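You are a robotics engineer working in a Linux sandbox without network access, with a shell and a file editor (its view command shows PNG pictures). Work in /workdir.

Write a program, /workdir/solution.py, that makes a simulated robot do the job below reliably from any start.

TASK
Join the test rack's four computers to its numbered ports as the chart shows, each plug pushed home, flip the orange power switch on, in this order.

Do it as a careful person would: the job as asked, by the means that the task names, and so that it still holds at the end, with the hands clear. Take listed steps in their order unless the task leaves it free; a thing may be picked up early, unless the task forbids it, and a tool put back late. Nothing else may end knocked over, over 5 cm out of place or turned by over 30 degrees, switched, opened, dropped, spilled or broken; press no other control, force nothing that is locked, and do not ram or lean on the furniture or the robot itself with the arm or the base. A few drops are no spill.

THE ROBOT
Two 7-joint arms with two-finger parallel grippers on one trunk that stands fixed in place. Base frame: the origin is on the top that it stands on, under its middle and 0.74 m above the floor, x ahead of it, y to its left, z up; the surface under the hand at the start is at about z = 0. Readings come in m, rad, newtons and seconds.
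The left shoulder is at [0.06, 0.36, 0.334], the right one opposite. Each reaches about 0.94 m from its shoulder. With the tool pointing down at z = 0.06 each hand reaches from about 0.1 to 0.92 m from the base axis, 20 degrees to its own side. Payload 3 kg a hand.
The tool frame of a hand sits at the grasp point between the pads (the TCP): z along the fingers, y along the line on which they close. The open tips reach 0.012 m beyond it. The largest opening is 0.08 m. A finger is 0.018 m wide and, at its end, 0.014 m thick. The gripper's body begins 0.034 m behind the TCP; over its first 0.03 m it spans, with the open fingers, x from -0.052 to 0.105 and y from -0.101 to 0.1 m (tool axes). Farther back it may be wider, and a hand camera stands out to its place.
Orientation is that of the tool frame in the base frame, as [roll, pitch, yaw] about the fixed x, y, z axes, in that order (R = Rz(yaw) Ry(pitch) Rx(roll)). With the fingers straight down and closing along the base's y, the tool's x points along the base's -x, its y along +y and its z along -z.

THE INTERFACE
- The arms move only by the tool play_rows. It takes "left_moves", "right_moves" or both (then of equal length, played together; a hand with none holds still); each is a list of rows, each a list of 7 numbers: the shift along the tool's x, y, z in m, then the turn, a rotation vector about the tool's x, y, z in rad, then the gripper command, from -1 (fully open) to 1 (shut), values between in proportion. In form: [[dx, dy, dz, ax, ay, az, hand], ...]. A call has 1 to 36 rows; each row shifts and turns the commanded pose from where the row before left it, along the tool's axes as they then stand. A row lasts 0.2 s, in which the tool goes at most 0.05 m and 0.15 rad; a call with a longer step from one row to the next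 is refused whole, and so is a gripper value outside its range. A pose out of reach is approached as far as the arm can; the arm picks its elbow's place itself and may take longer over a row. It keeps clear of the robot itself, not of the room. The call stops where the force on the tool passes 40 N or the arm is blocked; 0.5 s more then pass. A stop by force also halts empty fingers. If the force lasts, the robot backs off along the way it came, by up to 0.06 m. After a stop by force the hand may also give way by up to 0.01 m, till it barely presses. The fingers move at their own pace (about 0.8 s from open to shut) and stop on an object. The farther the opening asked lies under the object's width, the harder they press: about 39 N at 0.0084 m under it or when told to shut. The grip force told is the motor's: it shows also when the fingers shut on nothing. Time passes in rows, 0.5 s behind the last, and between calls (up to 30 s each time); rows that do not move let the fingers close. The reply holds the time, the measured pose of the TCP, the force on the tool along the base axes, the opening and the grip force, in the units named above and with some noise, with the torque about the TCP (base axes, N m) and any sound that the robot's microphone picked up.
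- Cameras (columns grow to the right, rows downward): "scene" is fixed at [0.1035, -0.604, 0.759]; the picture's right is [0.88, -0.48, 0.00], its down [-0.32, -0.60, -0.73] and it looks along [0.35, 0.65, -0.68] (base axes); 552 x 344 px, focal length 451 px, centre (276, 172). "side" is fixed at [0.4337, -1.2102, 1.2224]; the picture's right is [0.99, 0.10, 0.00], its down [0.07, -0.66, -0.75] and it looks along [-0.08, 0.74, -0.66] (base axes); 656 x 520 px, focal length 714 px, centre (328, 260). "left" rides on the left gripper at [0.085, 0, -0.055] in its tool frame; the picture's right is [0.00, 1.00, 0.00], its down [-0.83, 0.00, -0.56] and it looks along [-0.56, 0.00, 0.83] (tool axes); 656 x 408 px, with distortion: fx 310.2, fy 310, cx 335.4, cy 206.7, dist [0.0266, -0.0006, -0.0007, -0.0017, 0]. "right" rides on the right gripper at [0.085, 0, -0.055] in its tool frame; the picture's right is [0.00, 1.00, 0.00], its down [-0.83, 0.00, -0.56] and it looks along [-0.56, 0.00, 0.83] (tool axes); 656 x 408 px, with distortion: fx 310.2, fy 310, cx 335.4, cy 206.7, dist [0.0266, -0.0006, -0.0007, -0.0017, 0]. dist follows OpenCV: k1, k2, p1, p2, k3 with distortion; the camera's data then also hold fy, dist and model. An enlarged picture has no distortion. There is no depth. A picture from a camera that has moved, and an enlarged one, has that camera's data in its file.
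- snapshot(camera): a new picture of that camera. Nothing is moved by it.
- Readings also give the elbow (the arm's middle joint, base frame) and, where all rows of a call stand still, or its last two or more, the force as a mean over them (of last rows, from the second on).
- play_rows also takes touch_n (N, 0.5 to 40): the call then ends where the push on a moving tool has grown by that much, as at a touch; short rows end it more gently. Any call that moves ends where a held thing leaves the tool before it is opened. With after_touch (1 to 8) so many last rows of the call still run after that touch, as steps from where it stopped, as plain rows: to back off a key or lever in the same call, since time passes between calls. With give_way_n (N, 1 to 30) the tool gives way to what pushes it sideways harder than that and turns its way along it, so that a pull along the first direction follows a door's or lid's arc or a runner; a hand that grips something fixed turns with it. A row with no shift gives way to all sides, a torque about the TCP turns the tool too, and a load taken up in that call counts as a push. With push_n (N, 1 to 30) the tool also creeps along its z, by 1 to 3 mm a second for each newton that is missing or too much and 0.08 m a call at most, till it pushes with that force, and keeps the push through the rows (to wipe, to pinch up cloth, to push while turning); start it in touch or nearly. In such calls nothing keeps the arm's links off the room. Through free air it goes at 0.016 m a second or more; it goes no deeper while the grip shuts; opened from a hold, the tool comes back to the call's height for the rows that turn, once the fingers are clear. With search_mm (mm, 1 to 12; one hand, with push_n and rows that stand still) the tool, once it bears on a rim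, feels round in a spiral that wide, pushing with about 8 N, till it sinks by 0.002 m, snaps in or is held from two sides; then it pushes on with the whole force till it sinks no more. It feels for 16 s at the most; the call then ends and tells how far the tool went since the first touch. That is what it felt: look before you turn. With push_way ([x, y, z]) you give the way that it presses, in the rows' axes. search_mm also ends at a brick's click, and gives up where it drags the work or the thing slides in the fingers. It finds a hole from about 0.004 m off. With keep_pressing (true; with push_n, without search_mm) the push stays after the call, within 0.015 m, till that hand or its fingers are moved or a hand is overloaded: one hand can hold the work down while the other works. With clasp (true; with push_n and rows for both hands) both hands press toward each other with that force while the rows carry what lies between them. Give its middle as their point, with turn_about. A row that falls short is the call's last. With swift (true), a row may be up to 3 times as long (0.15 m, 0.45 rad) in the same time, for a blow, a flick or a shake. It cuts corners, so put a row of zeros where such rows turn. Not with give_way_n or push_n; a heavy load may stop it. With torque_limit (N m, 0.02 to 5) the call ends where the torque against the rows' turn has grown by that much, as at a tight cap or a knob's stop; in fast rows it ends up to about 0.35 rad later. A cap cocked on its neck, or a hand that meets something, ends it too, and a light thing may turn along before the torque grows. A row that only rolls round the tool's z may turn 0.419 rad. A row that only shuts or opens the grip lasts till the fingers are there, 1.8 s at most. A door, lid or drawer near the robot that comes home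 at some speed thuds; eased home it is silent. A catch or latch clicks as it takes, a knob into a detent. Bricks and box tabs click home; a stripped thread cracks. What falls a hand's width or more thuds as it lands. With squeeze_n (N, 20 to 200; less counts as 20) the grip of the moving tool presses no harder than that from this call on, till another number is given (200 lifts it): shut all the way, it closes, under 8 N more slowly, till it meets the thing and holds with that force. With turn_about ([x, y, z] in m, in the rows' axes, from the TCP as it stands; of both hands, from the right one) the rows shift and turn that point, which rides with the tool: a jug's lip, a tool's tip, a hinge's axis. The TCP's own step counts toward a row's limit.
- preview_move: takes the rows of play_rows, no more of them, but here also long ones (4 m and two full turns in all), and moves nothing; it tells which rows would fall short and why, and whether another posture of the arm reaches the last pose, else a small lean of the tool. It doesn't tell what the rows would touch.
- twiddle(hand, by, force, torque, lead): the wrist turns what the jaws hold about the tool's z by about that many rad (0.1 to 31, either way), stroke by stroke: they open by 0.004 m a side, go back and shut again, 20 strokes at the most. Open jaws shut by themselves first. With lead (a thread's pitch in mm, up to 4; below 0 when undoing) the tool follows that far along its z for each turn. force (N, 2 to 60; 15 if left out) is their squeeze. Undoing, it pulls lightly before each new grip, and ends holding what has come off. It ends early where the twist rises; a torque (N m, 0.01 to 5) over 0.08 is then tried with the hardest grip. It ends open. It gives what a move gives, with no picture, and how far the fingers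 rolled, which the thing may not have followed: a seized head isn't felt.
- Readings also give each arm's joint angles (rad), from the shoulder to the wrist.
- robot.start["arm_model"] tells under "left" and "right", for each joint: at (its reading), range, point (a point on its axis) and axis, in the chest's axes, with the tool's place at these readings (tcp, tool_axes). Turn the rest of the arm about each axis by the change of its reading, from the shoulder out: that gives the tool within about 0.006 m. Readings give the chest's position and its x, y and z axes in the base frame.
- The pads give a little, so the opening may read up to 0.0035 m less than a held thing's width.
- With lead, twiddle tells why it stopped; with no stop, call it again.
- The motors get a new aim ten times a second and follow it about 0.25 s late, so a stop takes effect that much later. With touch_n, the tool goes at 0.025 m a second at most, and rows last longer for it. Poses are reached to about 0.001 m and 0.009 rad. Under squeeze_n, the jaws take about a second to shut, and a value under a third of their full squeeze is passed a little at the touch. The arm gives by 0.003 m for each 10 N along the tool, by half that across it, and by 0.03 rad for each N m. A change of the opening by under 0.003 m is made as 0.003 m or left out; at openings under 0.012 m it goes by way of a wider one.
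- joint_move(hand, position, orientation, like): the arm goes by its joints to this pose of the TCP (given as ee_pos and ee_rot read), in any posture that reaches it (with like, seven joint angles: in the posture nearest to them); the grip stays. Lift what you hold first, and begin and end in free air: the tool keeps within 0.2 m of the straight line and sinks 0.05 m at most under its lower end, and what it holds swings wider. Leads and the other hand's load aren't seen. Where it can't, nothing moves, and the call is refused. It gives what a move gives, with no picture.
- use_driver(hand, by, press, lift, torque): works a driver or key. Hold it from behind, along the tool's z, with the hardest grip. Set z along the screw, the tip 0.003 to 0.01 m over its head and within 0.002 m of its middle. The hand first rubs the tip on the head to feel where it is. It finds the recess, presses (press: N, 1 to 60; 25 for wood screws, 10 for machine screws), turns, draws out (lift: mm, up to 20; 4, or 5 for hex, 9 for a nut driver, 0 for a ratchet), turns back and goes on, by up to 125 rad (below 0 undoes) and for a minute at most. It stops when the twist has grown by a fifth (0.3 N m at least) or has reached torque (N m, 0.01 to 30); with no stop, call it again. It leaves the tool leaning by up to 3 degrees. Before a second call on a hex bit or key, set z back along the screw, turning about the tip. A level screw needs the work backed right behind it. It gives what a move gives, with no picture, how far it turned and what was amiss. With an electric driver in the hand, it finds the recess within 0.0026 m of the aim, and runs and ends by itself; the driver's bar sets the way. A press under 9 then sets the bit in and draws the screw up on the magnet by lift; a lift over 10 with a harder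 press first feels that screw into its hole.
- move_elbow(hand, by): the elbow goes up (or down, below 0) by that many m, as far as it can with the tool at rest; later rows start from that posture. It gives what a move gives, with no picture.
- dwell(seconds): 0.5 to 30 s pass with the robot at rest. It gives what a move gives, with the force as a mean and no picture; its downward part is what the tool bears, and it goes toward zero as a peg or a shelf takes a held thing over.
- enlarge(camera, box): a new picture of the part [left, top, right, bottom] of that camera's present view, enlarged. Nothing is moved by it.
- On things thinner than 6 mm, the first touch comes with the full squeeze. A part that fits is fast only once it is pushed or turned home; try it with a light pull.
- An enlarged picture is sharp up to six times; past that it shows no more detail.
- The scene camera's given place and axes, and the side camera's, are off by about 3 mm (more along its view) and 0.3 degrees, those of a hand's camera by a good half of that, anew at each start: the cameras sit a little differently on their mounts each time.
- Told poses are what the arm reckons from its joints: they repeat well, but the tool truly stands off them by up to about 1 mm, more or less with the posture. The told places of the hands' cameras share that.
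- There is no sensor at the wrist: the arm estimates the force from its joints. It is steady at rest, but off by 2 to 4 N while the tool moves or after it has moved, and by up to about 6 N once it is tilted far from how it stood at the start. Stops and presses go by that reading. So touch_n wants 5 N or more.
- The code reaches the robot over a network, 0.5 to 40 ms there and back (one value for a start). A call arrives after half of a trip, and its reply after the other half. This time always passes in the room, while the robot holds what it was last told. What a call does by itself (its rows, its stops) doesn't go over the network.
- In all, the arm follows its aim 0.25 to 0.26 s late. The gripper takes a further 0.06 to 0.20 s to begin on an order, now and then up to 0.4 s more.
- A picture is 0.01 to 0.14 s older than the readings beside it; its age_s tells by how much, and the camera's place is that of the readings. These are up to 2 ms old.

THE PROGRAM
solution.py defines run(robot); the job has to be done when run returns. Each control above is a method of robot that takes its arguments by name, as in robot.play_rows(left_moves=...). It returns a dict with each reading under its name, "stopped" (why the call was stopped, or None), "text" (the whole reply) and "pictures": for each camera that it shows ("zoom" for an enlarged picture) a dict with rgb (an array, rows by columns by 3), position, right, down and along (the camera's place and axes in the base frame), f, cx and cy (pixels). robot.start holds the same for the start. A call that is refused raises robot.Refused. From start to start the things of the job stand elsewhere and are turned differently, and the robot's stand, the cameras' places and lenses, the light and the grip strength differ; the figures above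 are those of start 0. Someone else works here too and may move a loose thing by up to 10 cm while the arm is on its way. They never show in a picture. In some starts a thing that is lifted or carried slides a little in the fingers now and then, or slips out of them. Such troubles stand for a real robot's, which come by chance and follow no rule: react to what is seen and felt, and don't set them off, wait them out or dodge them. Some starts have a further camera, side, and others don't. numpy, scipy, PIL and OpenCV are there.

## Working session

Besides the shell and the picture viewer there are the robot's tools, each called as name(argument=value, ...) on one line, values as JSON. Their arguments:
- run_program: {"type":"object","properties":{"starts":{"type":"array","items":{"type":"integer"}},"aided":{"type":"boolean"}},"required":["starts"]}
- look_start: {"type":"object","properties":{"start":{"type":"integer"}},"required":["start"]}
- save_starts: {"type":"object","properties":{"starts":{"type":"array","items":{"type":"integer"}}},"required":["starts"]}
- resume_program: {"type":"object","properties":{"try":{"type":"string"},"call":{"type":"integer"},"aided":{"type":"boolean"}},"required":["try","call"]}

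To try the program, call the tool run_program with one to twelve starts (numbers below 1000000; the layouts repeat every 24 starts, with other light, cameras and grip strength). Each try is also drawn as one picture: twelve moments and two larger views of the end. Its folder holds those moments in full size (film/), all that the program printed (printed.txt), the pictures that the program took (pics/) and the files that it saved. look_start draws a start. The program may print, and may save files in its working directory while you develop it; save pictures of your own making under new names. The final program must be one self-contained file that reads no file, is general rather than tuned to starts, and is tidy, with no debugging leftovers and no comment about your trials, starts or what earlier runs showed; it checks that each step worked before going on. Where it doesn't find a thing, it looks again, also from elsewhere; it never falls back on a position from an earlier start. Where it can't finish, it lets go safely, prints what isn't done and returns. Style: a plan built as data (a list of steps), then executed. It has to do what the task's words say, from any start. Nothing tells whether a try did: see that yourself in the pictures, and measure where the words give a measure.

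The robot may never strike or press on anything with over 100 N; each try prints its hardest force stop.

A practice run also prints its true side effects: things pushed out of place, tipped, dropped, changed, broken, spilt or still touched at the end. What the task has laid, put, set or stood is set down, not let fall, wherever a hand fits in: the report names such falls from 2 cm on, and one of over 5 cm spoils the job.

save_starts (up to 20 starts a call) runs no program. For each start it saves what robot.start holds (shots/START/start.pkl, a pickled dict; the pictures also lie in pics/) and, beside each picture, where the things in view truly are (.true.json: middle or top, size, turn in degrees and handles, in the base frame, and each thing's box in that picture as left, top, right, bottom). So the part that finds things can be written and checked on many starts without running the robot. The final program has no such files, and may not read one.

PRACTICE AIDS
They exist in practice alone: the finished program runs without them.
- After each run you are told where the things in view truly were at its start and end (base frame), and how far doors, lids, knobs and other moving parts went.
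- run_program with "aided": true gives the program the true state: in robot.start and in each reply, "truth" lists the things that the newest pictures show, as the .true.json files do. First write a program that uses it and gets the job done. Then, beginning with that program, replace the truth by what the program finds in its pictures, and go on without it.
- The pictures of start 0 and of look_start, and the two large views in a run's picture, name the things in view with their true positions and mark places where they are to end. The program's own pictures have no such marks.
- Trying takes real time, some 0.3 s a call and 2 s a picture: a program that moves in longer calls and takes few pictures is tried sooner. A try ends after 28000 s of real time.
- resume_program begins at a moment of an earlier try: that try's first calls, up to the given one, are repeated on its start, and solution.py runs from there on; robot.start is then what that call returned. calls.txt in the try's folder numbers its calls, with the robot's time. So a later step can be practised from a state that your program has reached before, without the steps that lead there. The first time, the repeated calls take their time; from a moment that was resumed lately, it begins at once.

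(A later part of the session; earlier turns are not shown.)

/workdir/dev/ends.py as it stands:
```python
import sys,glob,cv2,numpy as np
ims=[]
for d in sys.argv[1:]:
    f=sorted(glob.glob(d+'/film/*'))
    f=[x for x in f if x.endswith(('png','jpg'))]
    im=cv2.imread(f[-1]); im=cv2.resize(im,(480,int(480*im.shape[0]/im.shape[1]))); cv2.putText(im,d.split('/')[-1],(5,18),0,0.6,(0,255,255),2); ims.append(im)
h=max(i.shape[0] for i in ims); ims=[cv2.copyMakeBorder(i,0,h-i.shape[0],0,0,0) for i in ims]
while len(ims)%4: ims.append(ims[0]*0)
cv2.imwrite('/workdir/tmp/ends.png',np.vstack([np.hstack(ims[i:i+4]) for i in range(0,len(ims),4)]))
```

View /workdir/tmp/ends.png

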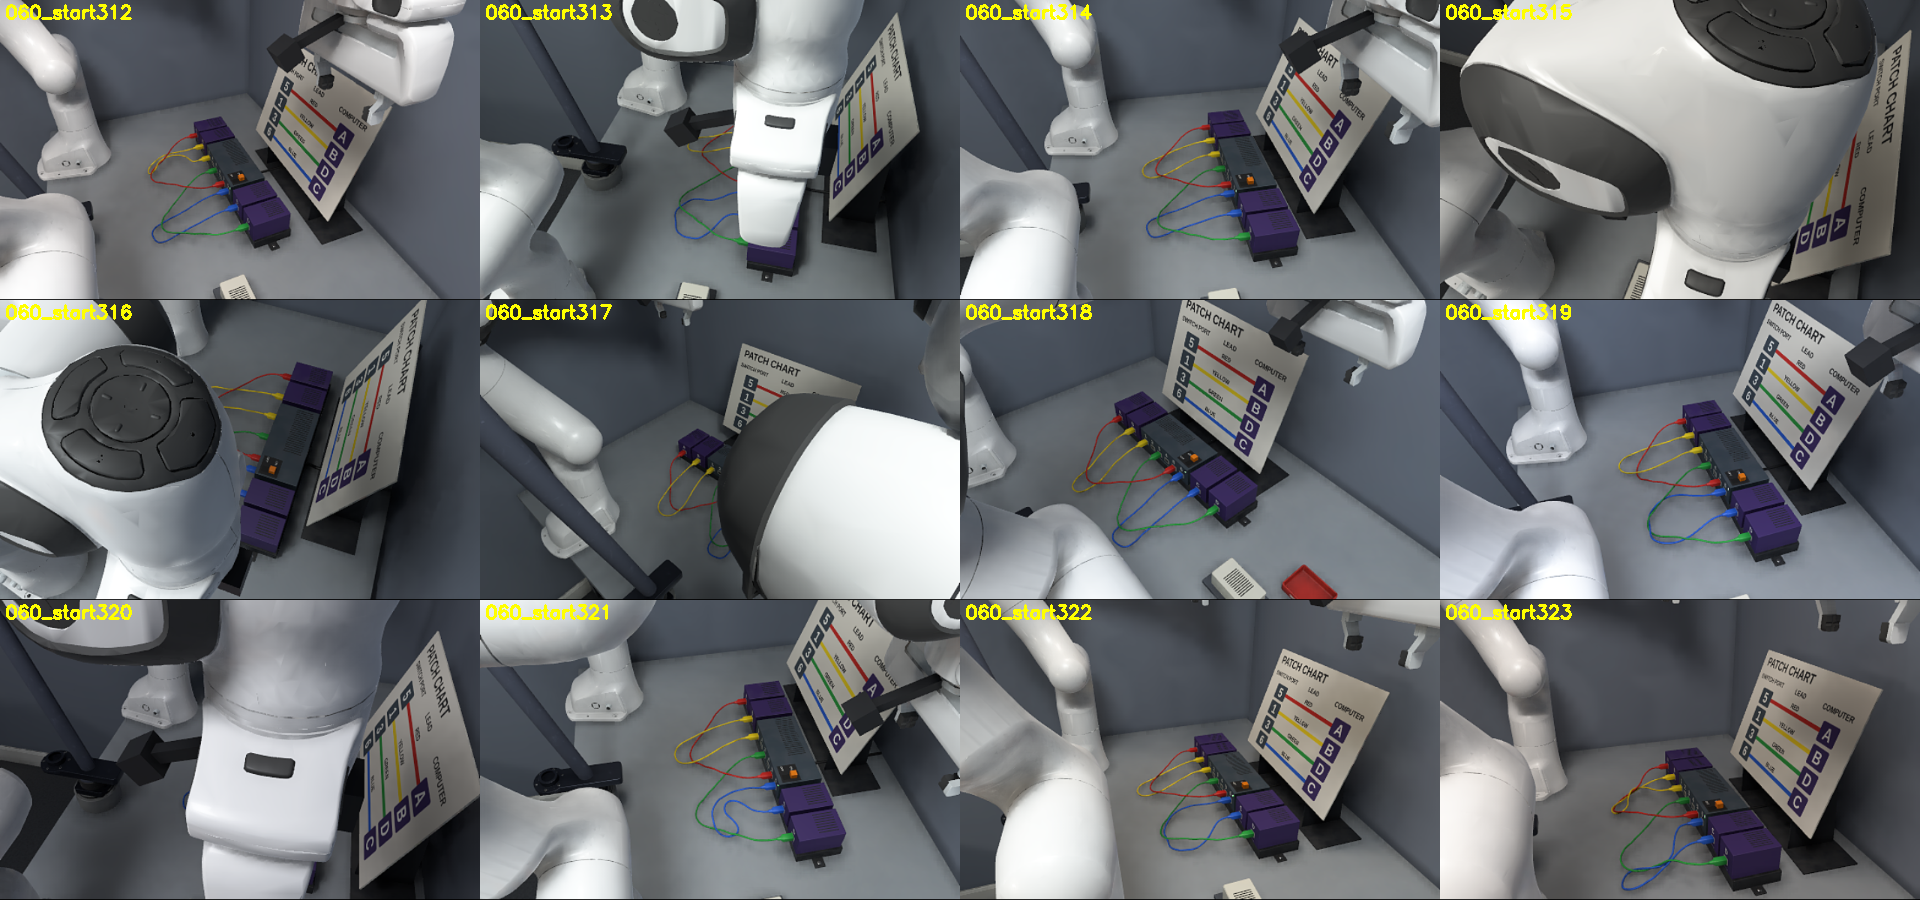

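View /workdir/runs/060_start323/film.png

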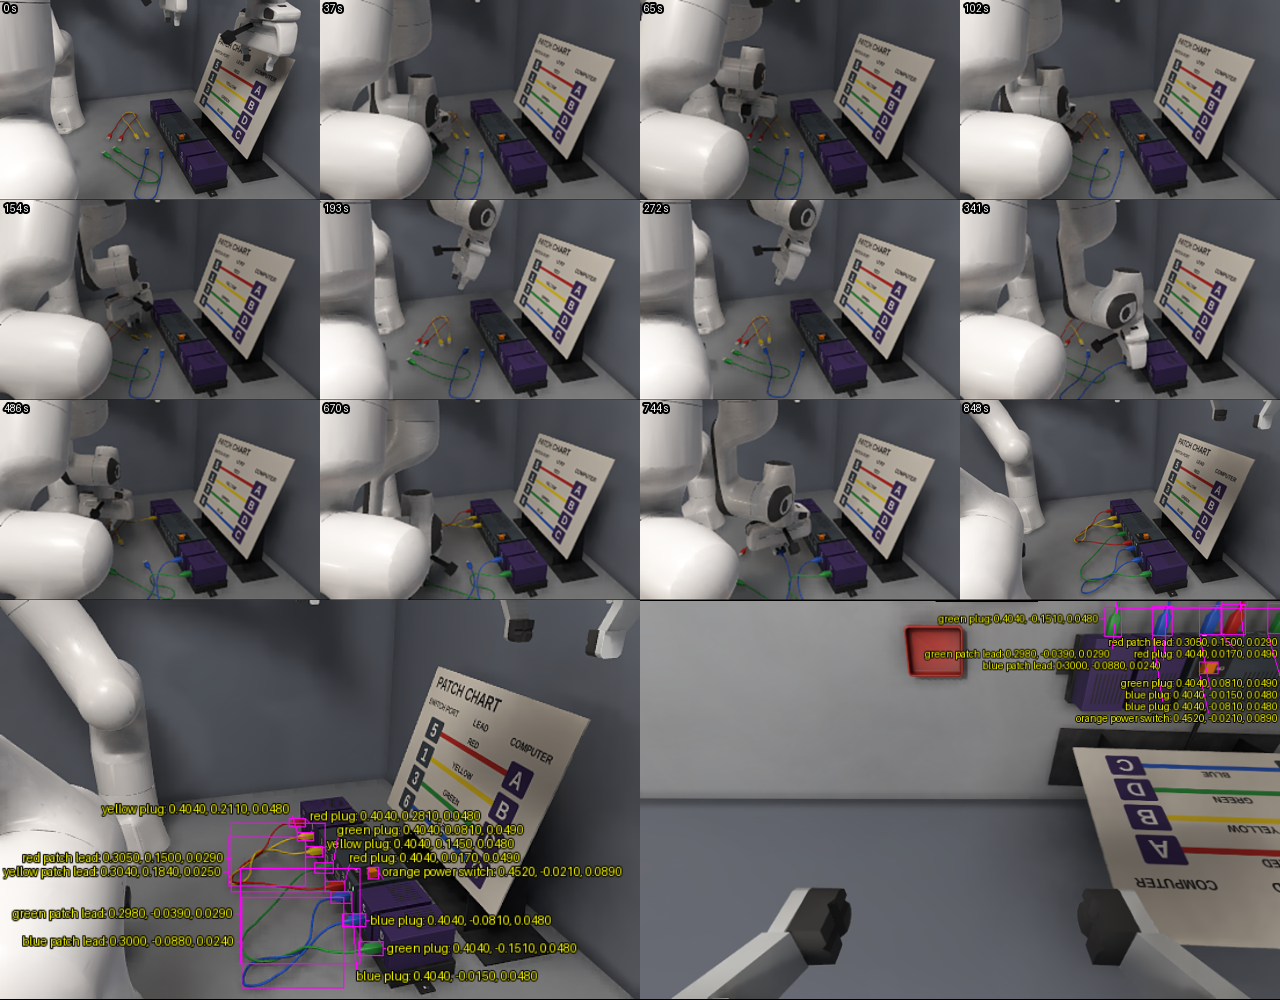

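run_program(starts=[1324,2325,3326,4327,5328,6329,7330,8331,9332,10333,11334,12335])

```text
start 1324: the program ran to its end; ended at 752 s after 455 calls; force stops 0; side effects: none; picture: runs/061_start1324/film.png
truly, at the start (base frame, m): red patch lead middle [0.283, 0.244, 0.003]; red plug middle [0.217, 0.134, 0.006], turned 159.0 degrees; red plug middle [0.258, 0.118, 0.006], turned 159.0 degrees; yellow patch lead middle [0.371, 0.264, 0.003]; yellow plug middle [0.335, 0.141, 0.006], turned 174.0 degrees; yellow plug middle [0.379, 0.136, 0.006], turned 174.0 degrees; green patch lead middle [0.352, -0.208, 0.008]; green plug middle [0.34, -0.097, 0.006], turned -5.0 degrees; green plug middle [0.384, -0.101, 0.006], turned -5.0 degrees; blue patch lead middle [0.301, -0.118, 0.003]; blue plug middle [0.287, 0.009, 0.006], turned -3.0 degrees; blue plug middle [0.331, 0.007, 0.006], turned -3.0 degrees; orange power switch middle [0.436, -0.021, 0.089], slid to 0.0 (shut 0.0, open 0.016); patch chart middle [0.616, 0.089, 0.187], turned -89.0 degrees; air station hood middle [0.325, -0.32, 0.032], turned -90.0 degrees
truly, at the end (base frame, m): red patch lead middle [0.298, 0.149, 0.031]; red plug middle [0.404, 0.017, 0.048], turned -90.0 degrees; red plug middle [0.404, 0.281, 0.048], turned -90.0 degrees; yellow patch lead middle [0.281, 0.181, 0.025]; yellow plug middle [0.404, 0.145, 0.048], turned -90.0 degrees; yellow plug middle [0.404, 0.211, 0.048], turned -90.0 degrees; green patch lead middle [0.3, -0.04, 0.024]; green plug middle [0.404, 0.081, 0.048], turned -90.0 degrees; green plug middle [0.404, -0.151, 0.048], turned -91.0 degrees; blue patch lead middle [0.29, -0.081, 0.023]; blue plug middle [0.404, -0.015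, 0.048], turned -90.0 degrees; blue plug middle [0.404, -0.081, 0.048], turned -90.0 degrees; orange power switch middle [0.452, -0.021, 0.089], slid to 0.016 (shut 0.0, open 0.016)
truly, parts that move: orange power switch slides from 0 (shut) to 16 (open) mm: 0 at the start, 0 to 16 on the way, 16 at the end

start 2325: the program ran to its end; ended at 679 s after 407 calls; force stops 0; side effects: none; picture: runs/061_start2325/film.png
truly, at the start (base frame, m): red patch lead middle [0.285, 0.24, 0.003]; red plug middle [0.202, 0.143, 0.006], turned 149.0 degrees; red plug middle [0.239, 0.12, 0.006], turned 149.0 degrees; yellow patch lead middle [0.277, 0.179, 0.006]; yellow plug middle [0.278, 0.048, 0.006], turned -161.0 degrees; yellow plug middle [0.319, 0.062, 0.006], turned -161.0 degrees; green patch lead middle [0.264, -0.192, 0.003]; green plug middle [0.219, -0.072, 0.006], turned 14.0 degrees; green plug middle [0.255, -0.066, 0.006], turned 13.0 degrees; blue patch lead middle [0.31, -0.192, 0.004]; blue plug middle [0.302, -0.063, 0.006], turned -3.0 degrees; blue plug middle [0.344, -0.07, 0.006], turned -2.0 degrees; orange power switch middle [0.436, -0.071, 0.089], slid to 0.0 (shut 0.0, open 0.016); patch chart middle [0.617, 0.075, 0.187], turned -90.0 degrees; scrap tray middle [0.44, -0.462, 0.011], turned -90.0 degrees; air station hood middle [0.325, -0.37, 0.032], turned -90.0 degrees
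truly, at the end (base frame, m): red patch lead middle [0.3, 0.1, 0.027]; red plug middle [0.404, -0.033, 0.048], turned -90.0 degrees; red plug middle [0.404, 0.231, 0.048], turned -91.0 degrees; yellow patch lead middle [0.284, 0.139, 0.027]; yellow plug middle [0.404, 0.095, 0.048], turned -90.0 degrees; yellow plug middle [0.404, 0.161, 0.048], turned -90.0 degrees; green patch lead middle [0.294, -0.087, 0.028]; green plug middle [0.404, 0.031, 0.049], turned -89.0 degrees; green plug middle [0.404, -0.2, 0.048], turned -91.0 degrees; blue patch lead middle [0.302, -0.138, 0.029]; blue plug middle [0.404, -0.065, 0.048], turned -90.0 degrees; blue plug middle [0.404, -0.131, 0.048], turned -88.0 degrees; orange power switch middle [0.452, -0.071, 0.089], slid to 0.016 (shut 0.0, open 0.016)
truly, parts that move: orange power switch slides from 0 (shut) to 16 (open) mm: 0 at the start, 0 to 16 on the way, 16 at the end
plug the red lead into its computer: the red plug is not held well

start 3326: the program ran to its end; ended at 650 s after 402 calls; force stops 0; side effects: none; picture: runs/061_start3326/film.png
truly, at the start (base frame, m): red patch lead middle [0.235, 0.213, 0.003]; red plug middle [0.197, 0.09, 0.006], turned 173.0 degrees; red plug middle [0.241, 0.085, 0.006], turned 173.0 degrees; yellow patch lead middle [0.371, 0.265, 0.003]; yellow plug middle [0.347, 0.139, 0.006], turned 179.0 degrees; yellow plug middle [0.391, 0.139, 0.006], turned 179.0 degrees; green patch lead middle [0.171, -0.139, 0.003]; green plug middle [0.183, -0.012, 0.006], turned -15.0 degrees; green plug middle [0.225, -0.023, 0.006], turned -16.0 degrees; blue patch lead middle [0.329, -0.135, 0.003]; blue plug middle [0.31, -0.008, 0.006], turned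 -1.0 degrees; blue plug middle [0.354, -0.009, 0.006], turned -2.0 degrees; orange power switch middle [0.436, -0.071, 0.089], slid to 0.0 (shut 0.0, open 0.016); patch chart middle [0.627, -0.084, 0.187], turned -97.0 degrees; air station hood middle [0.325, -0.37, 0.032], turned -90.0 degrees; air station base middle [0.325, -0.37, 0.024], turned -90.0 degrees
truly, at the end (base frame, m): red patch lead middle [0.298, 0.099, 0.031]; red plug middle [0.405, -0.033, 0.048], turned -90.0 degrees; red plug middle [0.404, 0.231, 0.048], turned -90.0 degrees; yellow patch lead middle [0.282, 0.138, 0.024]; yellow plug middle [0.404, 0.095, 0.048], turned -90.0 degrees; yellow plug middle [0.404, 0.161, 0.048], turned -90.0 degrees; green patch lead middle [0.293, -0.085, 0.029]; green plug middle [0.404, 0.031, 0.049], turned -90.0 degrees; green plug middle [0.404, -0.201, 0.048], turned -90.0 degrees; blue patch lead middle [0.281, -0.101, 0.024]; blue plug middle [0.404, -0.065, 0.048], turned -89.0 degrees; blue plug middle [0.404, -0.131, 0.048], turned -90.0 degrees; orange power switch middle [0.452, -0.071, 0.089], slid to 0.016 (shut 0.0, open 0.016)
truly, parts that move: orange power switch slides from 0 (shut) to 16 (open) mm: 0 at the start, 0 to 16 on the way, 16 at the end

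start 4327: the program ran to its end; ended at 584 s after 357 calls; force stops 0; side effects: none; picture: runs/061_start4327/film.png
truly, at the start (base frame, m): red patch lead middle [0.292, 0.329, 0.003]; red plug middle [0.248, 0.209, 0.006], turned 170.0 degrees; red plug middle [0.291, 0.201, 0.006], turned 170.0 degrees; yellow patch lead middle [0.32, 0.221, 0.003]; yellow plug middle [0.27, 0.105, 0.006], turned 166.0 degrees; yellow plug middle [0.313, 0.094, 0.006], turned 166.0 degrees; green patch lead middle [0.265, -0.089, 0.003]; green plug middle [0.222, 0.031, 0.006], turned 10.0 degrees; green plug middle [0.265, 0.039, 0.006], turned 10.0 degrees; blue patch lead middle [0.319, -0.171, 0.004]; blue plug middle [0.292, -0.048, 0.006], turned 3.0 degrees; blue plug middle [0.336, -0.046, 0.006], turned 2.0 degrees; orange power switch middle [0.436, -0.021, 0.089], slid to 0.0 (shut 0.0, open 0.016); patch chart middle [0.639, 0.106, 0.187], turned -90.0 degrees
truly, at the end (base frame, m): red patch lead middle [0.3, 0.149, 0.028]; red plug middle [0.404, 0.017, 0.048], turned -90.0 degrees; red plug middle [0.404, 0.281, 0.048], turned -90.0 degrees; yellow patch lead middle [0.283, 0.183, 0.024]; yellow plug middle [0.404, 0.145, 0.048], turned -90.0 degrees; yellow plug middle [0.404, 0.211, 0.048], turned -90.0 degrees; green patch lead middle [0.294, -0.033, 0.026]; green plug middle [0.404, 0.081, 0.048], turned -90.0 degrees; green plug middle [0.404, -0.151, 0.048], turned -90.0 degrees; blue patch lead middle [0.291, -0.037, 0.024]; blue plug middle [0.404, -0.015, 0.048], turned -90.0 degrees; blue plug middle [0.404, -0.081, 0.048], turned -90.0 degrees; orange power switch middle [0.452, -0.021, 0.089], slid to 0.016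 (shut 0.0, open 0.016)
truly, parts that move: orange power switch slides from 0 (shut) to 16 (open) mm: 0 at the start, 0 to 16 on the way, 16 at the end

start 5328: the program ran to its end; ended at 679 s after 437 calls; force stops 0; side effects: none; picture: runs/061_start5328/film.png
truly, at the start (base frame, m): red patch lead middle [0.223, 0.263, 0.003]; red plug middle [0.197, 0.14, 0.006], turned 176.0 degrees; red plug middle [0.24, 0.135, 0.006], turned 179.0 degrees; yellow patch lead middle [0.282, 0.273, 0.004]; yellow plug middle [0.336, 0.154, 0.006], turned -146.0 degrees; yellow plug middle [0.37, 0.183, 0.006], turned -151.0 degrees; green patch lead middle [0.185, -0.142, 0.003]; green plug middle [0.184, -0.014, 0.006], turned -9.0 degrees; green plug middle [0.227, -0.021, 0.006], turned -9.0 degrees; blue patch lead middle [0.27, -0.153, 0.003]; blue plug middle [0.297, -0.027, 0.006], turned -22.0 degrees; blue plug middle [0.338, -0.044, 0.006], turned -22.0 degrees; orange power switch middle [0.436, -0.021, 0.089], slid to 0.0 (shut 0.0, open 0.016); patch chart middle [0.644, -0.033, 0.187], turned -91.0 degrees; air station hood middle [0.325, -0.32, 0.032], turned -90.0 degrees
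truly, at the end (base frame, m): red patch lead middle [0.299, 0.151, 0.033]; red plug middle [0.404, 0.017, 0.048], turned -90.0 degrees; red plug middle [0.404, 0.281, 0.048], turned -90.0 degrees; yellow patch lead middle [0.305, 0.206, 0.029]; yellow plug middle [0.404, 0.145, 0.048], turned -90.0 degrees; yellow plug middle [0.404, 0.211, 0.048], turned -90.0 degrees; green patch lead middle [0.293, -0.035, 0.029]; green plug middle [0.404, 0.081, 0.048], turned -89.0 degrees; green plug middle [0.404, -0.151, 0.048], turned -90.0 degrees; blue patch lead middle [0.281, -0.051, 0.025]; blue plug middle [0.404, -0.015, 0.049], turned -90.0 degrees; blue plug middle [0.404, -0.081, 0.048], turned -89.0 degrees; orange power switch middle [0.452, -0.021, 0.089], slid to 0.016 (shut 0.0, open 0.016)
truly, parts that move: orange power switch slides from 0 (shut) to 16 (open) mm: 0 at the start, 0 to 16 on the way, 16 at the end

start 6329: the program ran to its end; ended at 522 s after 321 calls; force stops 0; side effects: none; picture: runs/061_start6329/film.png
truly, at the start (base frame, m): red patch lead middle [0.123, 0.148, 0.003]; red plug middle [0.181, 0.033, 0.006], turned -143.0 degrees; red plug middle [0.216, 0.059, 0.006], turned -144.0 degrees; yellow patch lead middle [0.273, 0.215, 0.003]; yellow plug middle [0.265, 0.087, 0.006], turned -173.0 degrees; yellow plug middle [0.308, 0.092, 0.006], turned -174.0 degrees; green patch lead middle [0.202, -0.21, 0.003]; green plug middle [0.156, -0.081, 0.006], turned 14.0 degrees; green plug middle [0.192, -0.094, 0.006], turned 18.0 degrees; blue patch lead middle [0.256, -0.181, 0.004]; blue plug middle [0.276, -0.057, 0.006], turned -20.0 degrees; blue plug middle [0.318, -0.066, 0.006], turned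 -21.0 degrees; orange power switch middle [0.386, -0.071, 0.089], slid to 0.0 (shut 0.0, open 0.016); patch chart middle [0.559, -0.089, 0.187], turned -90.0 degrees; air station hood middle [0.275, -0.37, 0.032], turned -90.0 degrees; air station base middle [0.275, -0.37, 0.024], turned -90.0 degrees
truly, at the end (base frame, m): red patch lead middle [0.248, 0.099, 0.031]; red plug middle [0.354, -0.033, 0.049], turned -90.0 degrees; red plug middle [0.354, 0.231, 0.048], turned -90.0 degrees; yellow patch lead middle [0.231, 0.128, 0.024]; yellow plug middle [0.354, 0.095, 0.048], turned -90.0 degrees; yellow plug middle [0.354, 0.161, 0.048], turned -90.0 degrees; green patch lead middle [0.244, -0.085, 0.026]; green plug middle [0.354, 0.031, 0.048], turned -90.0 degrees; green plug middle [0.354, -0.201, 0.048], turned -90.0 degrees; blue patch lead middle [0.232, -0.106, 0.024]; blue plug middle [0.354, -0.065, 0.048], turned -90.0 degrees; blue plug middle [0.354, -0.131, 0.048], turned -90.0 degrees; orange power switch middle [0.402, -0.071, 0.089], slid to 0.016 (shut 0.0, open 0.016)
truly, parts that move: orange power switch slides from 0 (shut) to 16 (open) mm: 0 at the start, 0 to 16 on the way, 16 at the end

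start 7330: the program ran to its end; ended at 565 s after 351 calls; force stops 0; side effects: none; picture: runs/061_start7330/film.png
truly, at the start (base frame, m): red patch lead middle [0.289, 0.208, 0.003]; red plug middle [0.22, 0.1, 0.006], turned 158.0 degrees; red plug middle [0.261, 0.083, 0.006], turned 157.0 degrees; yellow patch lead middle [0.375, 0.224, 0.003]; yellow plug middle [0.333, 0.107, 0.006], turned 164.0 degrees; yellow plug middle [0.375, 0.094, 0.006], turned 164.0 degrees; green patch lead middle [0.159, -0.148, 0.003]; green plug middle [0.2, -0.027, 0.006], turned -29.0 degrees; green plug middle [0.239, -0.048, 0.006], turned -29.0 degrees; blue patch lead middle [0.329, -0.187, 0.003]; blue plug middle [0.309, -0.074, 0.006], turned -3.0 degrees; blue plug middle [0.353, -0.077, 0.006], turned -3.0 degrees; orange power switch middle [0.436, -0.021, 0.089], slid to 0.0 (shut 0.0, open 0.016); patch chart middle [0.625, 0.008, 0.187], turned -91.0 degrees; air station hood middle [0.325, -0.32, 0.032], turned -90.0 degrees; air station base middle [0.325, -0.32, 0.024], turned -90.0 degrees
truly, at the end (base frame, m): red patch lead middle [0.299, 0.15, 0.03]; red plug middle [0.404, 0.017, 0.048], turned -90.0 degrees; red plug middle [0.405, 0.281, 0.048], turned -90.0 degrees; yellow patch lead middle [0.283, 0.168, 0.023]; yellow plug middle [0.404, 0.145, 0.048], turned -90.0 degrees; yellow plug middle [0.405, 0.211, 0.048], turned -90.0 degrees; green patch lead middle [0.294, -0.035, 0.026]; green plug middle [0.404, 0.081, 0.049], turned -90.0 degrees; green plug middle [0.404, -0.151, 0.048], turned -90.0 degrees; blue patch lead middle [0.295, -0.054, 0.023]; blue plug middle [0.404, -0.015, 0.049], turned -90.0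 degrees; blue plug middle [0.404, -0.081, 0.048], turned -90.0 degrees; orange power switch middle [0.452, -0.021, 0.089], slid to 0.016 (shut 0.0, open 0.016)
truly, parts that move: orange power switch slides from 0 (shut) to 16 (open) mm: 0 at the start, 0 to 16 on the way, 16 at the end

start 8331: the program ran to its end; ended at 457 s after 283 calls; force stops 0; side effects: none; picture: runs/061_start8331/film.png
truly, at the start (base frame, m): red patch lead middle [0.233, 0.209, 0.003]; red plug middle [0.168, 0.098, 0.006], turned 159.0 degrees; red plug middle [0.21, 0.083, 0.006], turned 159.0 degrees; yellow patch lead middle [0.384, 0.301, 0.003]; yellow plug middle [0.317, 0.194, 0.006], turned 154.0 degrees; yellow plug middle [0.356, 0.175, 0.006], turned 154.0 degrees; green patch lead middle [0.295, -0.202, 0.008]; green plug middle [0.279, -0.087, 0.006], turned -2.0 degrees; green plug middle [0.322, -0.089, 0.006], turned -3.0 degrees; blue patch lead middle [0.281, -0.075, 0.003]; blue plug middle [0.282, 0.054, 0.006], turned -10.0 degrees; blue plug middle [0.325, 0.046, 0.006], turned -10.0 degrees; orange power switch middle [0.436, -0.021, 0.089], slid to 0.0 (shut 0.0, open 0.016); patch chart middle [0.618, -0.032, 0.187], turned -91.0 degrees
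truly, at the end (base frame, m): red patch lead middle [0.299, 0.149, 0.03]; red plug middle [0.404, 0.017, 0.048], turned -90.0 degrees; red plug middle [0.404, 0.281, 0.048], turned -90.0 degrees; yellow patch lead middle [0.281, 0.179, 0.024]; yellow plug middle [0.404, 0.145, 0.048], turned -90.0 degrees; yellow plug middle [0.404, 0.211, 0.048], turned -90.0 degrees; green patch lead middle [0.297, -0.038, 0.025]; green plug middle [0.404, 0.081, 0.049], turned -90.0 degrees; green plug middle [0.404, -0.151, 0.048], turned -90.0 degrees; blue patch lead middle [0.284, -0.066, 0.023]; blue plug middle [0.404, -0.015, 0.048], turned -90.0 degrees; blue plug middle [0.404, -0.081, 0.048], turned -90.0 degrees; orange power switch middle [0.452, -0.021, 0.089], slid to 0.016 (shut 0.0, open 0.016)
truly, parts that move: orange power switch slides from 0 (shut) to 16 (open) mm: 0 at the start, 0 to 16 on the way, 16 at the end

start 9332: the program ran to its end; ended at 489 s after 307 calls; force stops 0; side effects: none; picture: runs/061_start9332/film.png
truly, at the start (base frame, m): red patch lead middle [0.172, 0.155, 0.003]; red plug middle [0.183, 0.027, 0.006], turned -165.0 degrees; red plug middle [0.225, 0.038, 0.006], turned -165.0 degrees; yellow patch lead middle [0.317, 0.245, 0.003]; yellow plug middle [0.317, 0.116, 0.006], turned -170.0 degrees; yellow plug middle [0.361, 0.124, 0.006], turned -170.0 degrees; green patch lead middle [0.306, -0.164, 0.004]; green plug middle [0.22, -0.065, 0.006], turned 38.0 degrees; green plug middle [0.249, -0.056, 0.006], turned 41.0 degrees; blue patch lead middle [0.277, -0.093, 0.003]; blue plug middle [0.321, 0.027, 0.006], turned -29.0 degrees; blue plug middle [0.359, 0.005, 0.006], turned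 -28.0 degrees; orange power switch middle [0.436, -0.071, 0.089], slid to 0.0 (shut 0.0, open 0.016); patch chart middle [0.633, -0.039, 0.187], turned -88.0 degrees; scrap tray middle [0.44, -0.462, 0.011], turned -90.0 degrees; air station hood middle [0.325, -0.37, 0.032], turned -90.0 degrees
truly, at the end (base frame, m): red patch lead middle [0.298, 0.099, 0.031]; red plug middle [0.404, -0.033, 0.048], turned -90.0 degrees; red plug middle [0.404, 0.231, 0.048], turned -90.0 degrees; yellow patch lead middle [0.281, 0.131, 0.024]; yellow plug middle [0.404, 0.095, 0.048], turned -90.0 degrees; yellow plug middle [0.404, 0.161, 0.048], turned -90.0 degrees; green patch lead middle [0.293, -0.085, 0.029]; green plug middle [0.404, 0.031, 0.048], turned -90.0 degrees; green plug middle [0.404, -0.201, 0.048], turned -90.0 degrees; blue patch lead middle [0.281, -0.101, 0.025]; blue plug middle [0.404, -0.065, 0.049], turned -90.0 degrees; blue plug middle [0.404, -0.131, 0.048], turned -90.0 degrees; orange power switch middle [0.452, -0.071, 0.089], slid to 0.016 (shut 0.0, open 0.016)
truly, parts that move: orange power switch slides from 0 (shut) to 16 (open) mm: 0 at the start, 0 to 16 on the way, 16 at the end

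start 10333: the program ran to its end; ended at 507 s after 340 calls; force stops 0; side effects: none; picture: runs/061_start10333/film.png
truly, at the start (base frame, m): red patch lead middle [0.217, 0.239, 0.003]; red plug middle [0.213, 0.111, 0.006], turned -172.0 degrees; red plug middle [0.257, 0.118, 0.006], turned -172.0 degrees; yellow patch lead middle [0.292, 0.274, 0.003]; yellow plug middle [0.323, 0.15, 0.006], turned -156.0 degrees; yellow plug middle [0.363, 0.167, 0.006], turned -156.0 degrees; green patch lead middle [0.275, -0.095, 0.003]; green plug middle [0.215, 0.018, 0.006], turned 14.0 degrees; green plug middle [0.259, 0.033, 0.007], turned 18.0 degrees; blue patch lead middle [0.295, -0.071, 0.005]; blue plug middle [0.316, 0.06, 0.006], turned -21.0 degrees; blue plug middle [0.359, 0.035, 0.006], turned -15.0 degrees; orange power switch middle [0.436, -0.021, 0.089], slid to 0.0 (shut 0.0, open 0.016); patch chart middle [0.636, 0.088, 0.187], turned -93.0 degrees; air station hood middle [0.325, -0.32, 0.032], turned -90.0 degrees; air station base middle [0.325, -0.32, 0.024], turned -90.0 degrees
truly, at the end (base frame, m): red patch lead middle [0.298, 0.15, 0.031]; red plug middle [0.404, 0.017, 0.049], turned -90.0 degrees; red plug middle [0.404, 0.281, 0.048], turned -90.0 degrees; yellow patch lead middle [0.281, 0.177, 0.024]; yellow plug middle [0.404, 0.145, 0.048], turned -90.0 degrees; yellow plug middle [0.404, 0.211, 0.048], turned -90.0 degrees; green patch lead middle [0.294, -0.036, 0.026]; green plug middle [0.404, 0.081, 0.048], turned -90.0 degrees; green plug middle [0.404, -0.151, 0.048], turned -90.0 degrees; blue patch lead middle [0.282, -0.055, 0.024]; blue plug middle [0.404, -0.015, 0.049], turned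 -89.0 degrees; blue plug middle [0.404, -0.081, 0.048], turned -90.0 degrees; orange power switch middle [0.452, -0.021, 0.089], slid to 0.016 (shut 0.0, open 0.016)
truly, parts that move: orange power switch slides from 0 (shut) to 16 (open) mm: 0 at the start, 0 to 16 on the way, 16 at the end

start 11334: the program ran to its end; ended at 486 s after 305 calls; force stops 0; side effects: none; picture: runs/061_start11334/film.png
truly, at the start (base frame, m): red patch lead middle [0.139, 0.14, 0.003]; red plug middle [0.175, 0.017, 0.006], turned -154.0 degrees; red plug middle [0.214, 0.037, 0.006], turned -154.0 degrees; yellow patch lead middle [0.383, 0.167, 0.003]; yellow plug middle [0.34, 0.05, 0.006], turned 162.0 degrees; yellow plug middle [0.382, 0.037, 0.006], turned 162.0 degrees; green patch lead middle [0.246, -0.238, 0.003]; green plug middle [0.197, -0.124, 0.006], turned 21.0 degrees; green plug middle [0.238, -0.108, 0.006], turned 21.0 degrees; blue patch lead middle [0.335, -0.184, 0.003]; blue plug middle [0.286, -0.065, 0.006], turned 13.0 degrees; blue plug middle [0.329, -0.056, 0.006], turned 13.0 degrees; orange power switch middle [0.436, -0.071, 0.089], slid to 0.0 (shut 0.0, open 0.016); patch chart middle [0.607, -0.003, 0.187], turned -92.0 degrees
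truly, at the end (base frame, m): red patch lead middle [0.298, 0.099, 0.031]; red plug middle [0.404, -0.033, 0.048], turned -90.0 degrees; red plug middle [0.404, 0.231, 0.048], turned -90.0 degrees; yellow patch lead middle [0.282, 0.118, 0.024]; yellow plug middle [0.405, 0.095, 0.048], turned -90.0 degrees; yellow plug middle [0.404, 0.161, 0.048], turned -90.0 degrees; green patch lead middle [0.293, -0.081, 0.029]; green plug middle [0.404, 0.031, 0.048], turned -90.0 degrees; green plug middle [0.404, -0.201, 0.048], turned -90.0 degrees; blue patch lead middle [0.281, -0.101, 0.025]; blue plug middle [0.404, -0.065, 0.049], turned -89.0 degrees; blue plug middle [0.404, -0.131, 0.048], turned -90.0 degrees; orange power switch middle [0.452, -0.071, 0.089], slid to 0.016 (shut 0.0, open 0.016)
truly, parts that move: orange power switch slides from 0 (shut) to 16 (open) mm: 0 at the start, 0 to 16 on the way, 16 at the end

start 12335: the program ran to its end; ended at 398 s after 251 calls; force stops 0; side effects: none; picture: runs/061_start12335/film.png
truly, at the start (base frame, m): red patch lead middle [0.217, 0.306, 0.003]; red plug middle [0.247, 0.181, 0.006], turned -157.0 degrees; red plug middle [0.287, 0.198, 0.006], turned -157.0 degrees; yellow patch lead middle [0.336, 0.213, 0.003]; yellow plug middle [0.261, 0.108, 0.006], turned 159.0 degrees; yellow plug middle [0.302, 0.092, 0.006], turned 159.0 degrees; green patch lead middle [0.175, -0.093, 0.003]; green plug middle [0.23, 0.023, 0.006], turned -35.0 degrees; green plug middle [0.266, -0.003, 0.006], turned -35.0 degrees; blue patch lead middle [0.377, -0.161, 0.003]; blue plug middle [0.326, -0.043, 0.006], turned 16.0 degrees; blue plug middle [0.369, -0.033, 0.006], turned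 14.0 degrees; orange power switch middle [0.436, -0.021, 0.089], slid to 0.0 (shut 0.0, open 0.016); patch chart middle [0.612, 0.045, 0.187], turned -91.0 degrees
truly, at the end (base frame, m): red patch lead middle [0.298, 0.15, 0.031]; red plug middle [0.404, 0.017, 0.049], turned -90.0 degrees; red plug middle [0.405, 0.281, 0.048], turned -90.0 degrees; yellow patch lead middle [0.282, 0.189, 0.025]; yellow plug middle [0.404, 0.145, 0.049], turned -90.0 degrees; yellow plug middle [0.404, 0.211, 0.048], turned -90.0 degrees; green patch lead middle [0.294, -0.035, 0.025]; green plug middle [0.404, 0.081, 0.048], turned -90.0 degrees; green plug middle [0.404, -0.151, 0.048], turned -90.0 degrees; blue patch lead middle [0.281, -0.049, 0.025]; blue plug middle [0.404, -0.015, 0.049], turned -90.0 degrees; blue plug middle [0.404, -0.081, 0.048], turned -90.0 degrees; orange power switch middle [0.452, -0.021, 0.089], slid to 0.016 (shut 0.0, open 0.016)
truly, parts that move: orange power switch slides from 0 (shut) to 16 (open) mm: 0 at the start, 0 to 16 on the way, 16 at the end
```

```bash
cd /workdir && python dev/ends.py runs/061_* && cmp solution.py tmp/final_candidate1.py && cmp solution.py runs/061_start12335/solution.py && echo "solution.py is the file that was tried" && grep -nE "open\(|pickle|imread|imwrite|np\.load|truth|\.true" solution.py; grep -n "#" solution.py; for d in runs/057_* runs/060_* runs/061_*; do if [ -s $d/printed.txt ]; then echo "$d: $(tr '\n' '|' < $d/printed.txt)"; fi; done
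```

```text
solution.py is the file that was tried
15:# The rack: jacks along its face (left is positive), their height and their frame.
28:# The leads: their colours, how far apart their ends may be, how far a plugged-in one stands out,
29:# and the arc on which a plug swings when it is pushed sideways.
35:# A plug, measured from its middle: nose ahead, boot, taper and cable behind.
48:# The hand, in tool axes.
57:# Ways of working.
435:# Edges of a dark finger pad: tool x, distance out from its gripping face, tool z; in mm.
1190:    # Looking
1250:    # Moving loose plugs
1441:    # Plugging in
1683:    # The switch
runs/057_start303: plug the green lead into its port: the arm finds no way to that pose|
runs/057_start304: plug the green lead into its port: the arm finds no way to that pose|
runs/057_start308: make room: the blue plug is not held well|make room: the blue plug is not held well|
runs/057_start310: plug the yellow lead into its computer: the yellow plug is not held well|
runs/060_start315: make room: a move fell short|
runs/060_start321: plug the green lead into its port: the arm finds no way to that pose|
runs/061_start2325: plug the red lead into its computer: the red plug is not held well|
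```

View /workdir/tmp/ends.png

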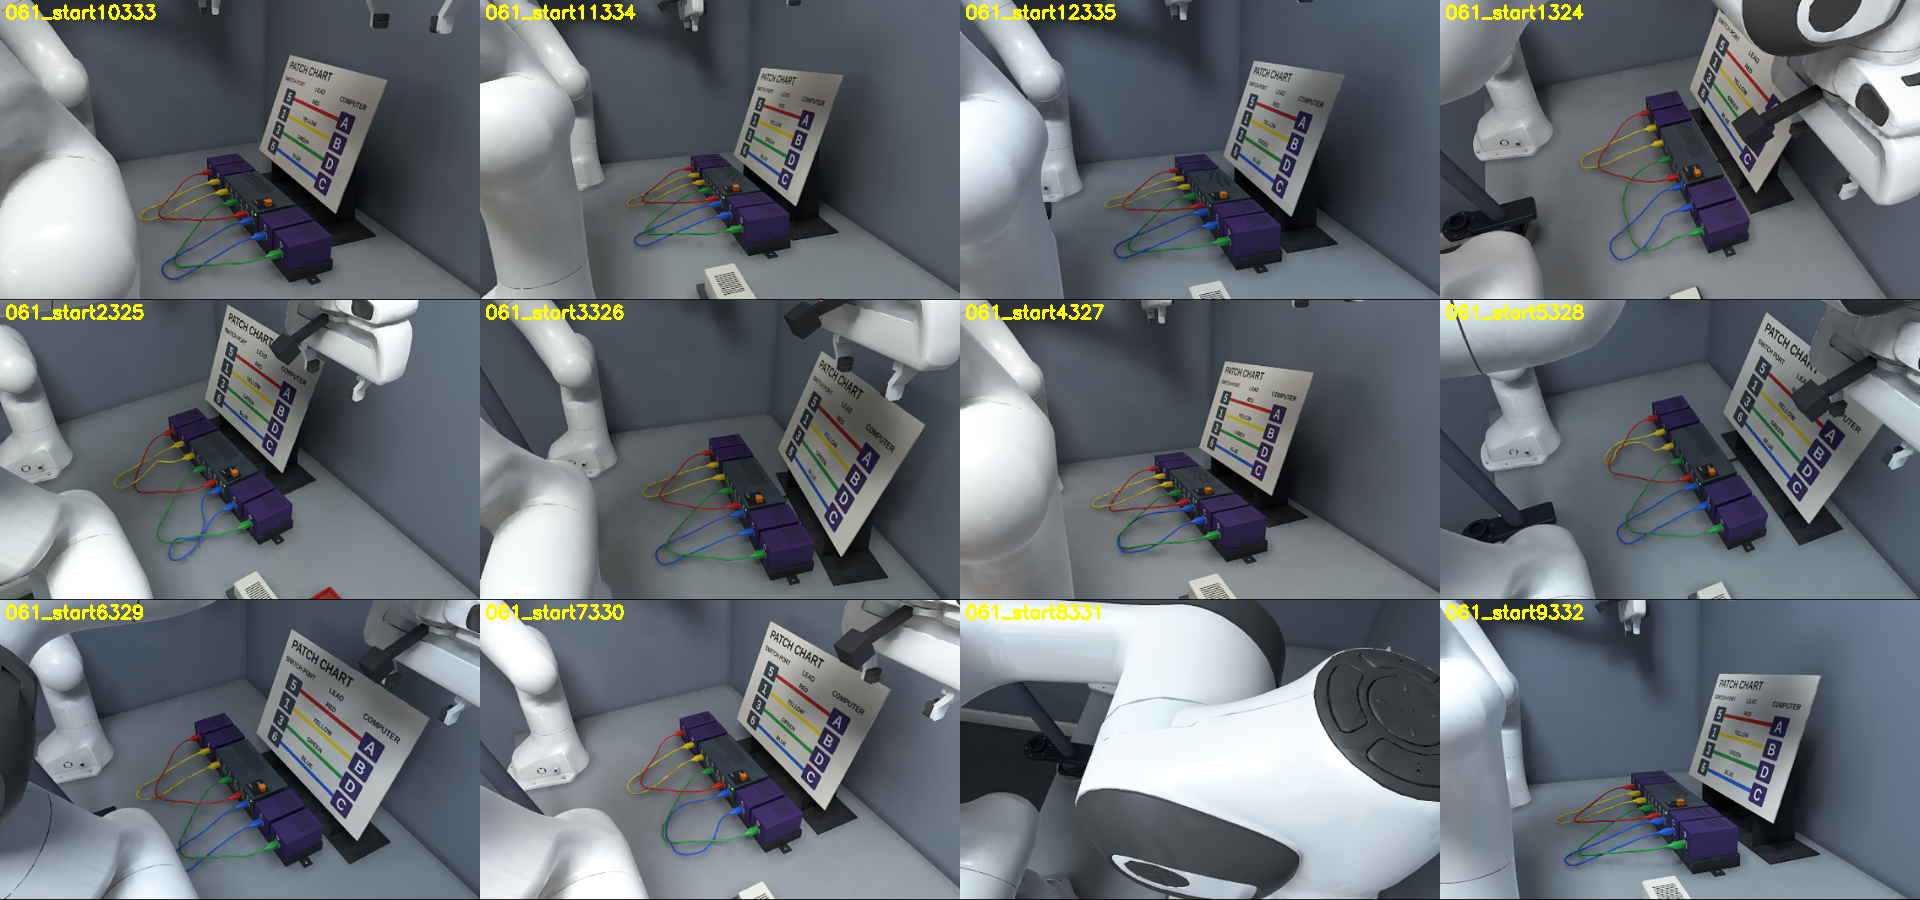

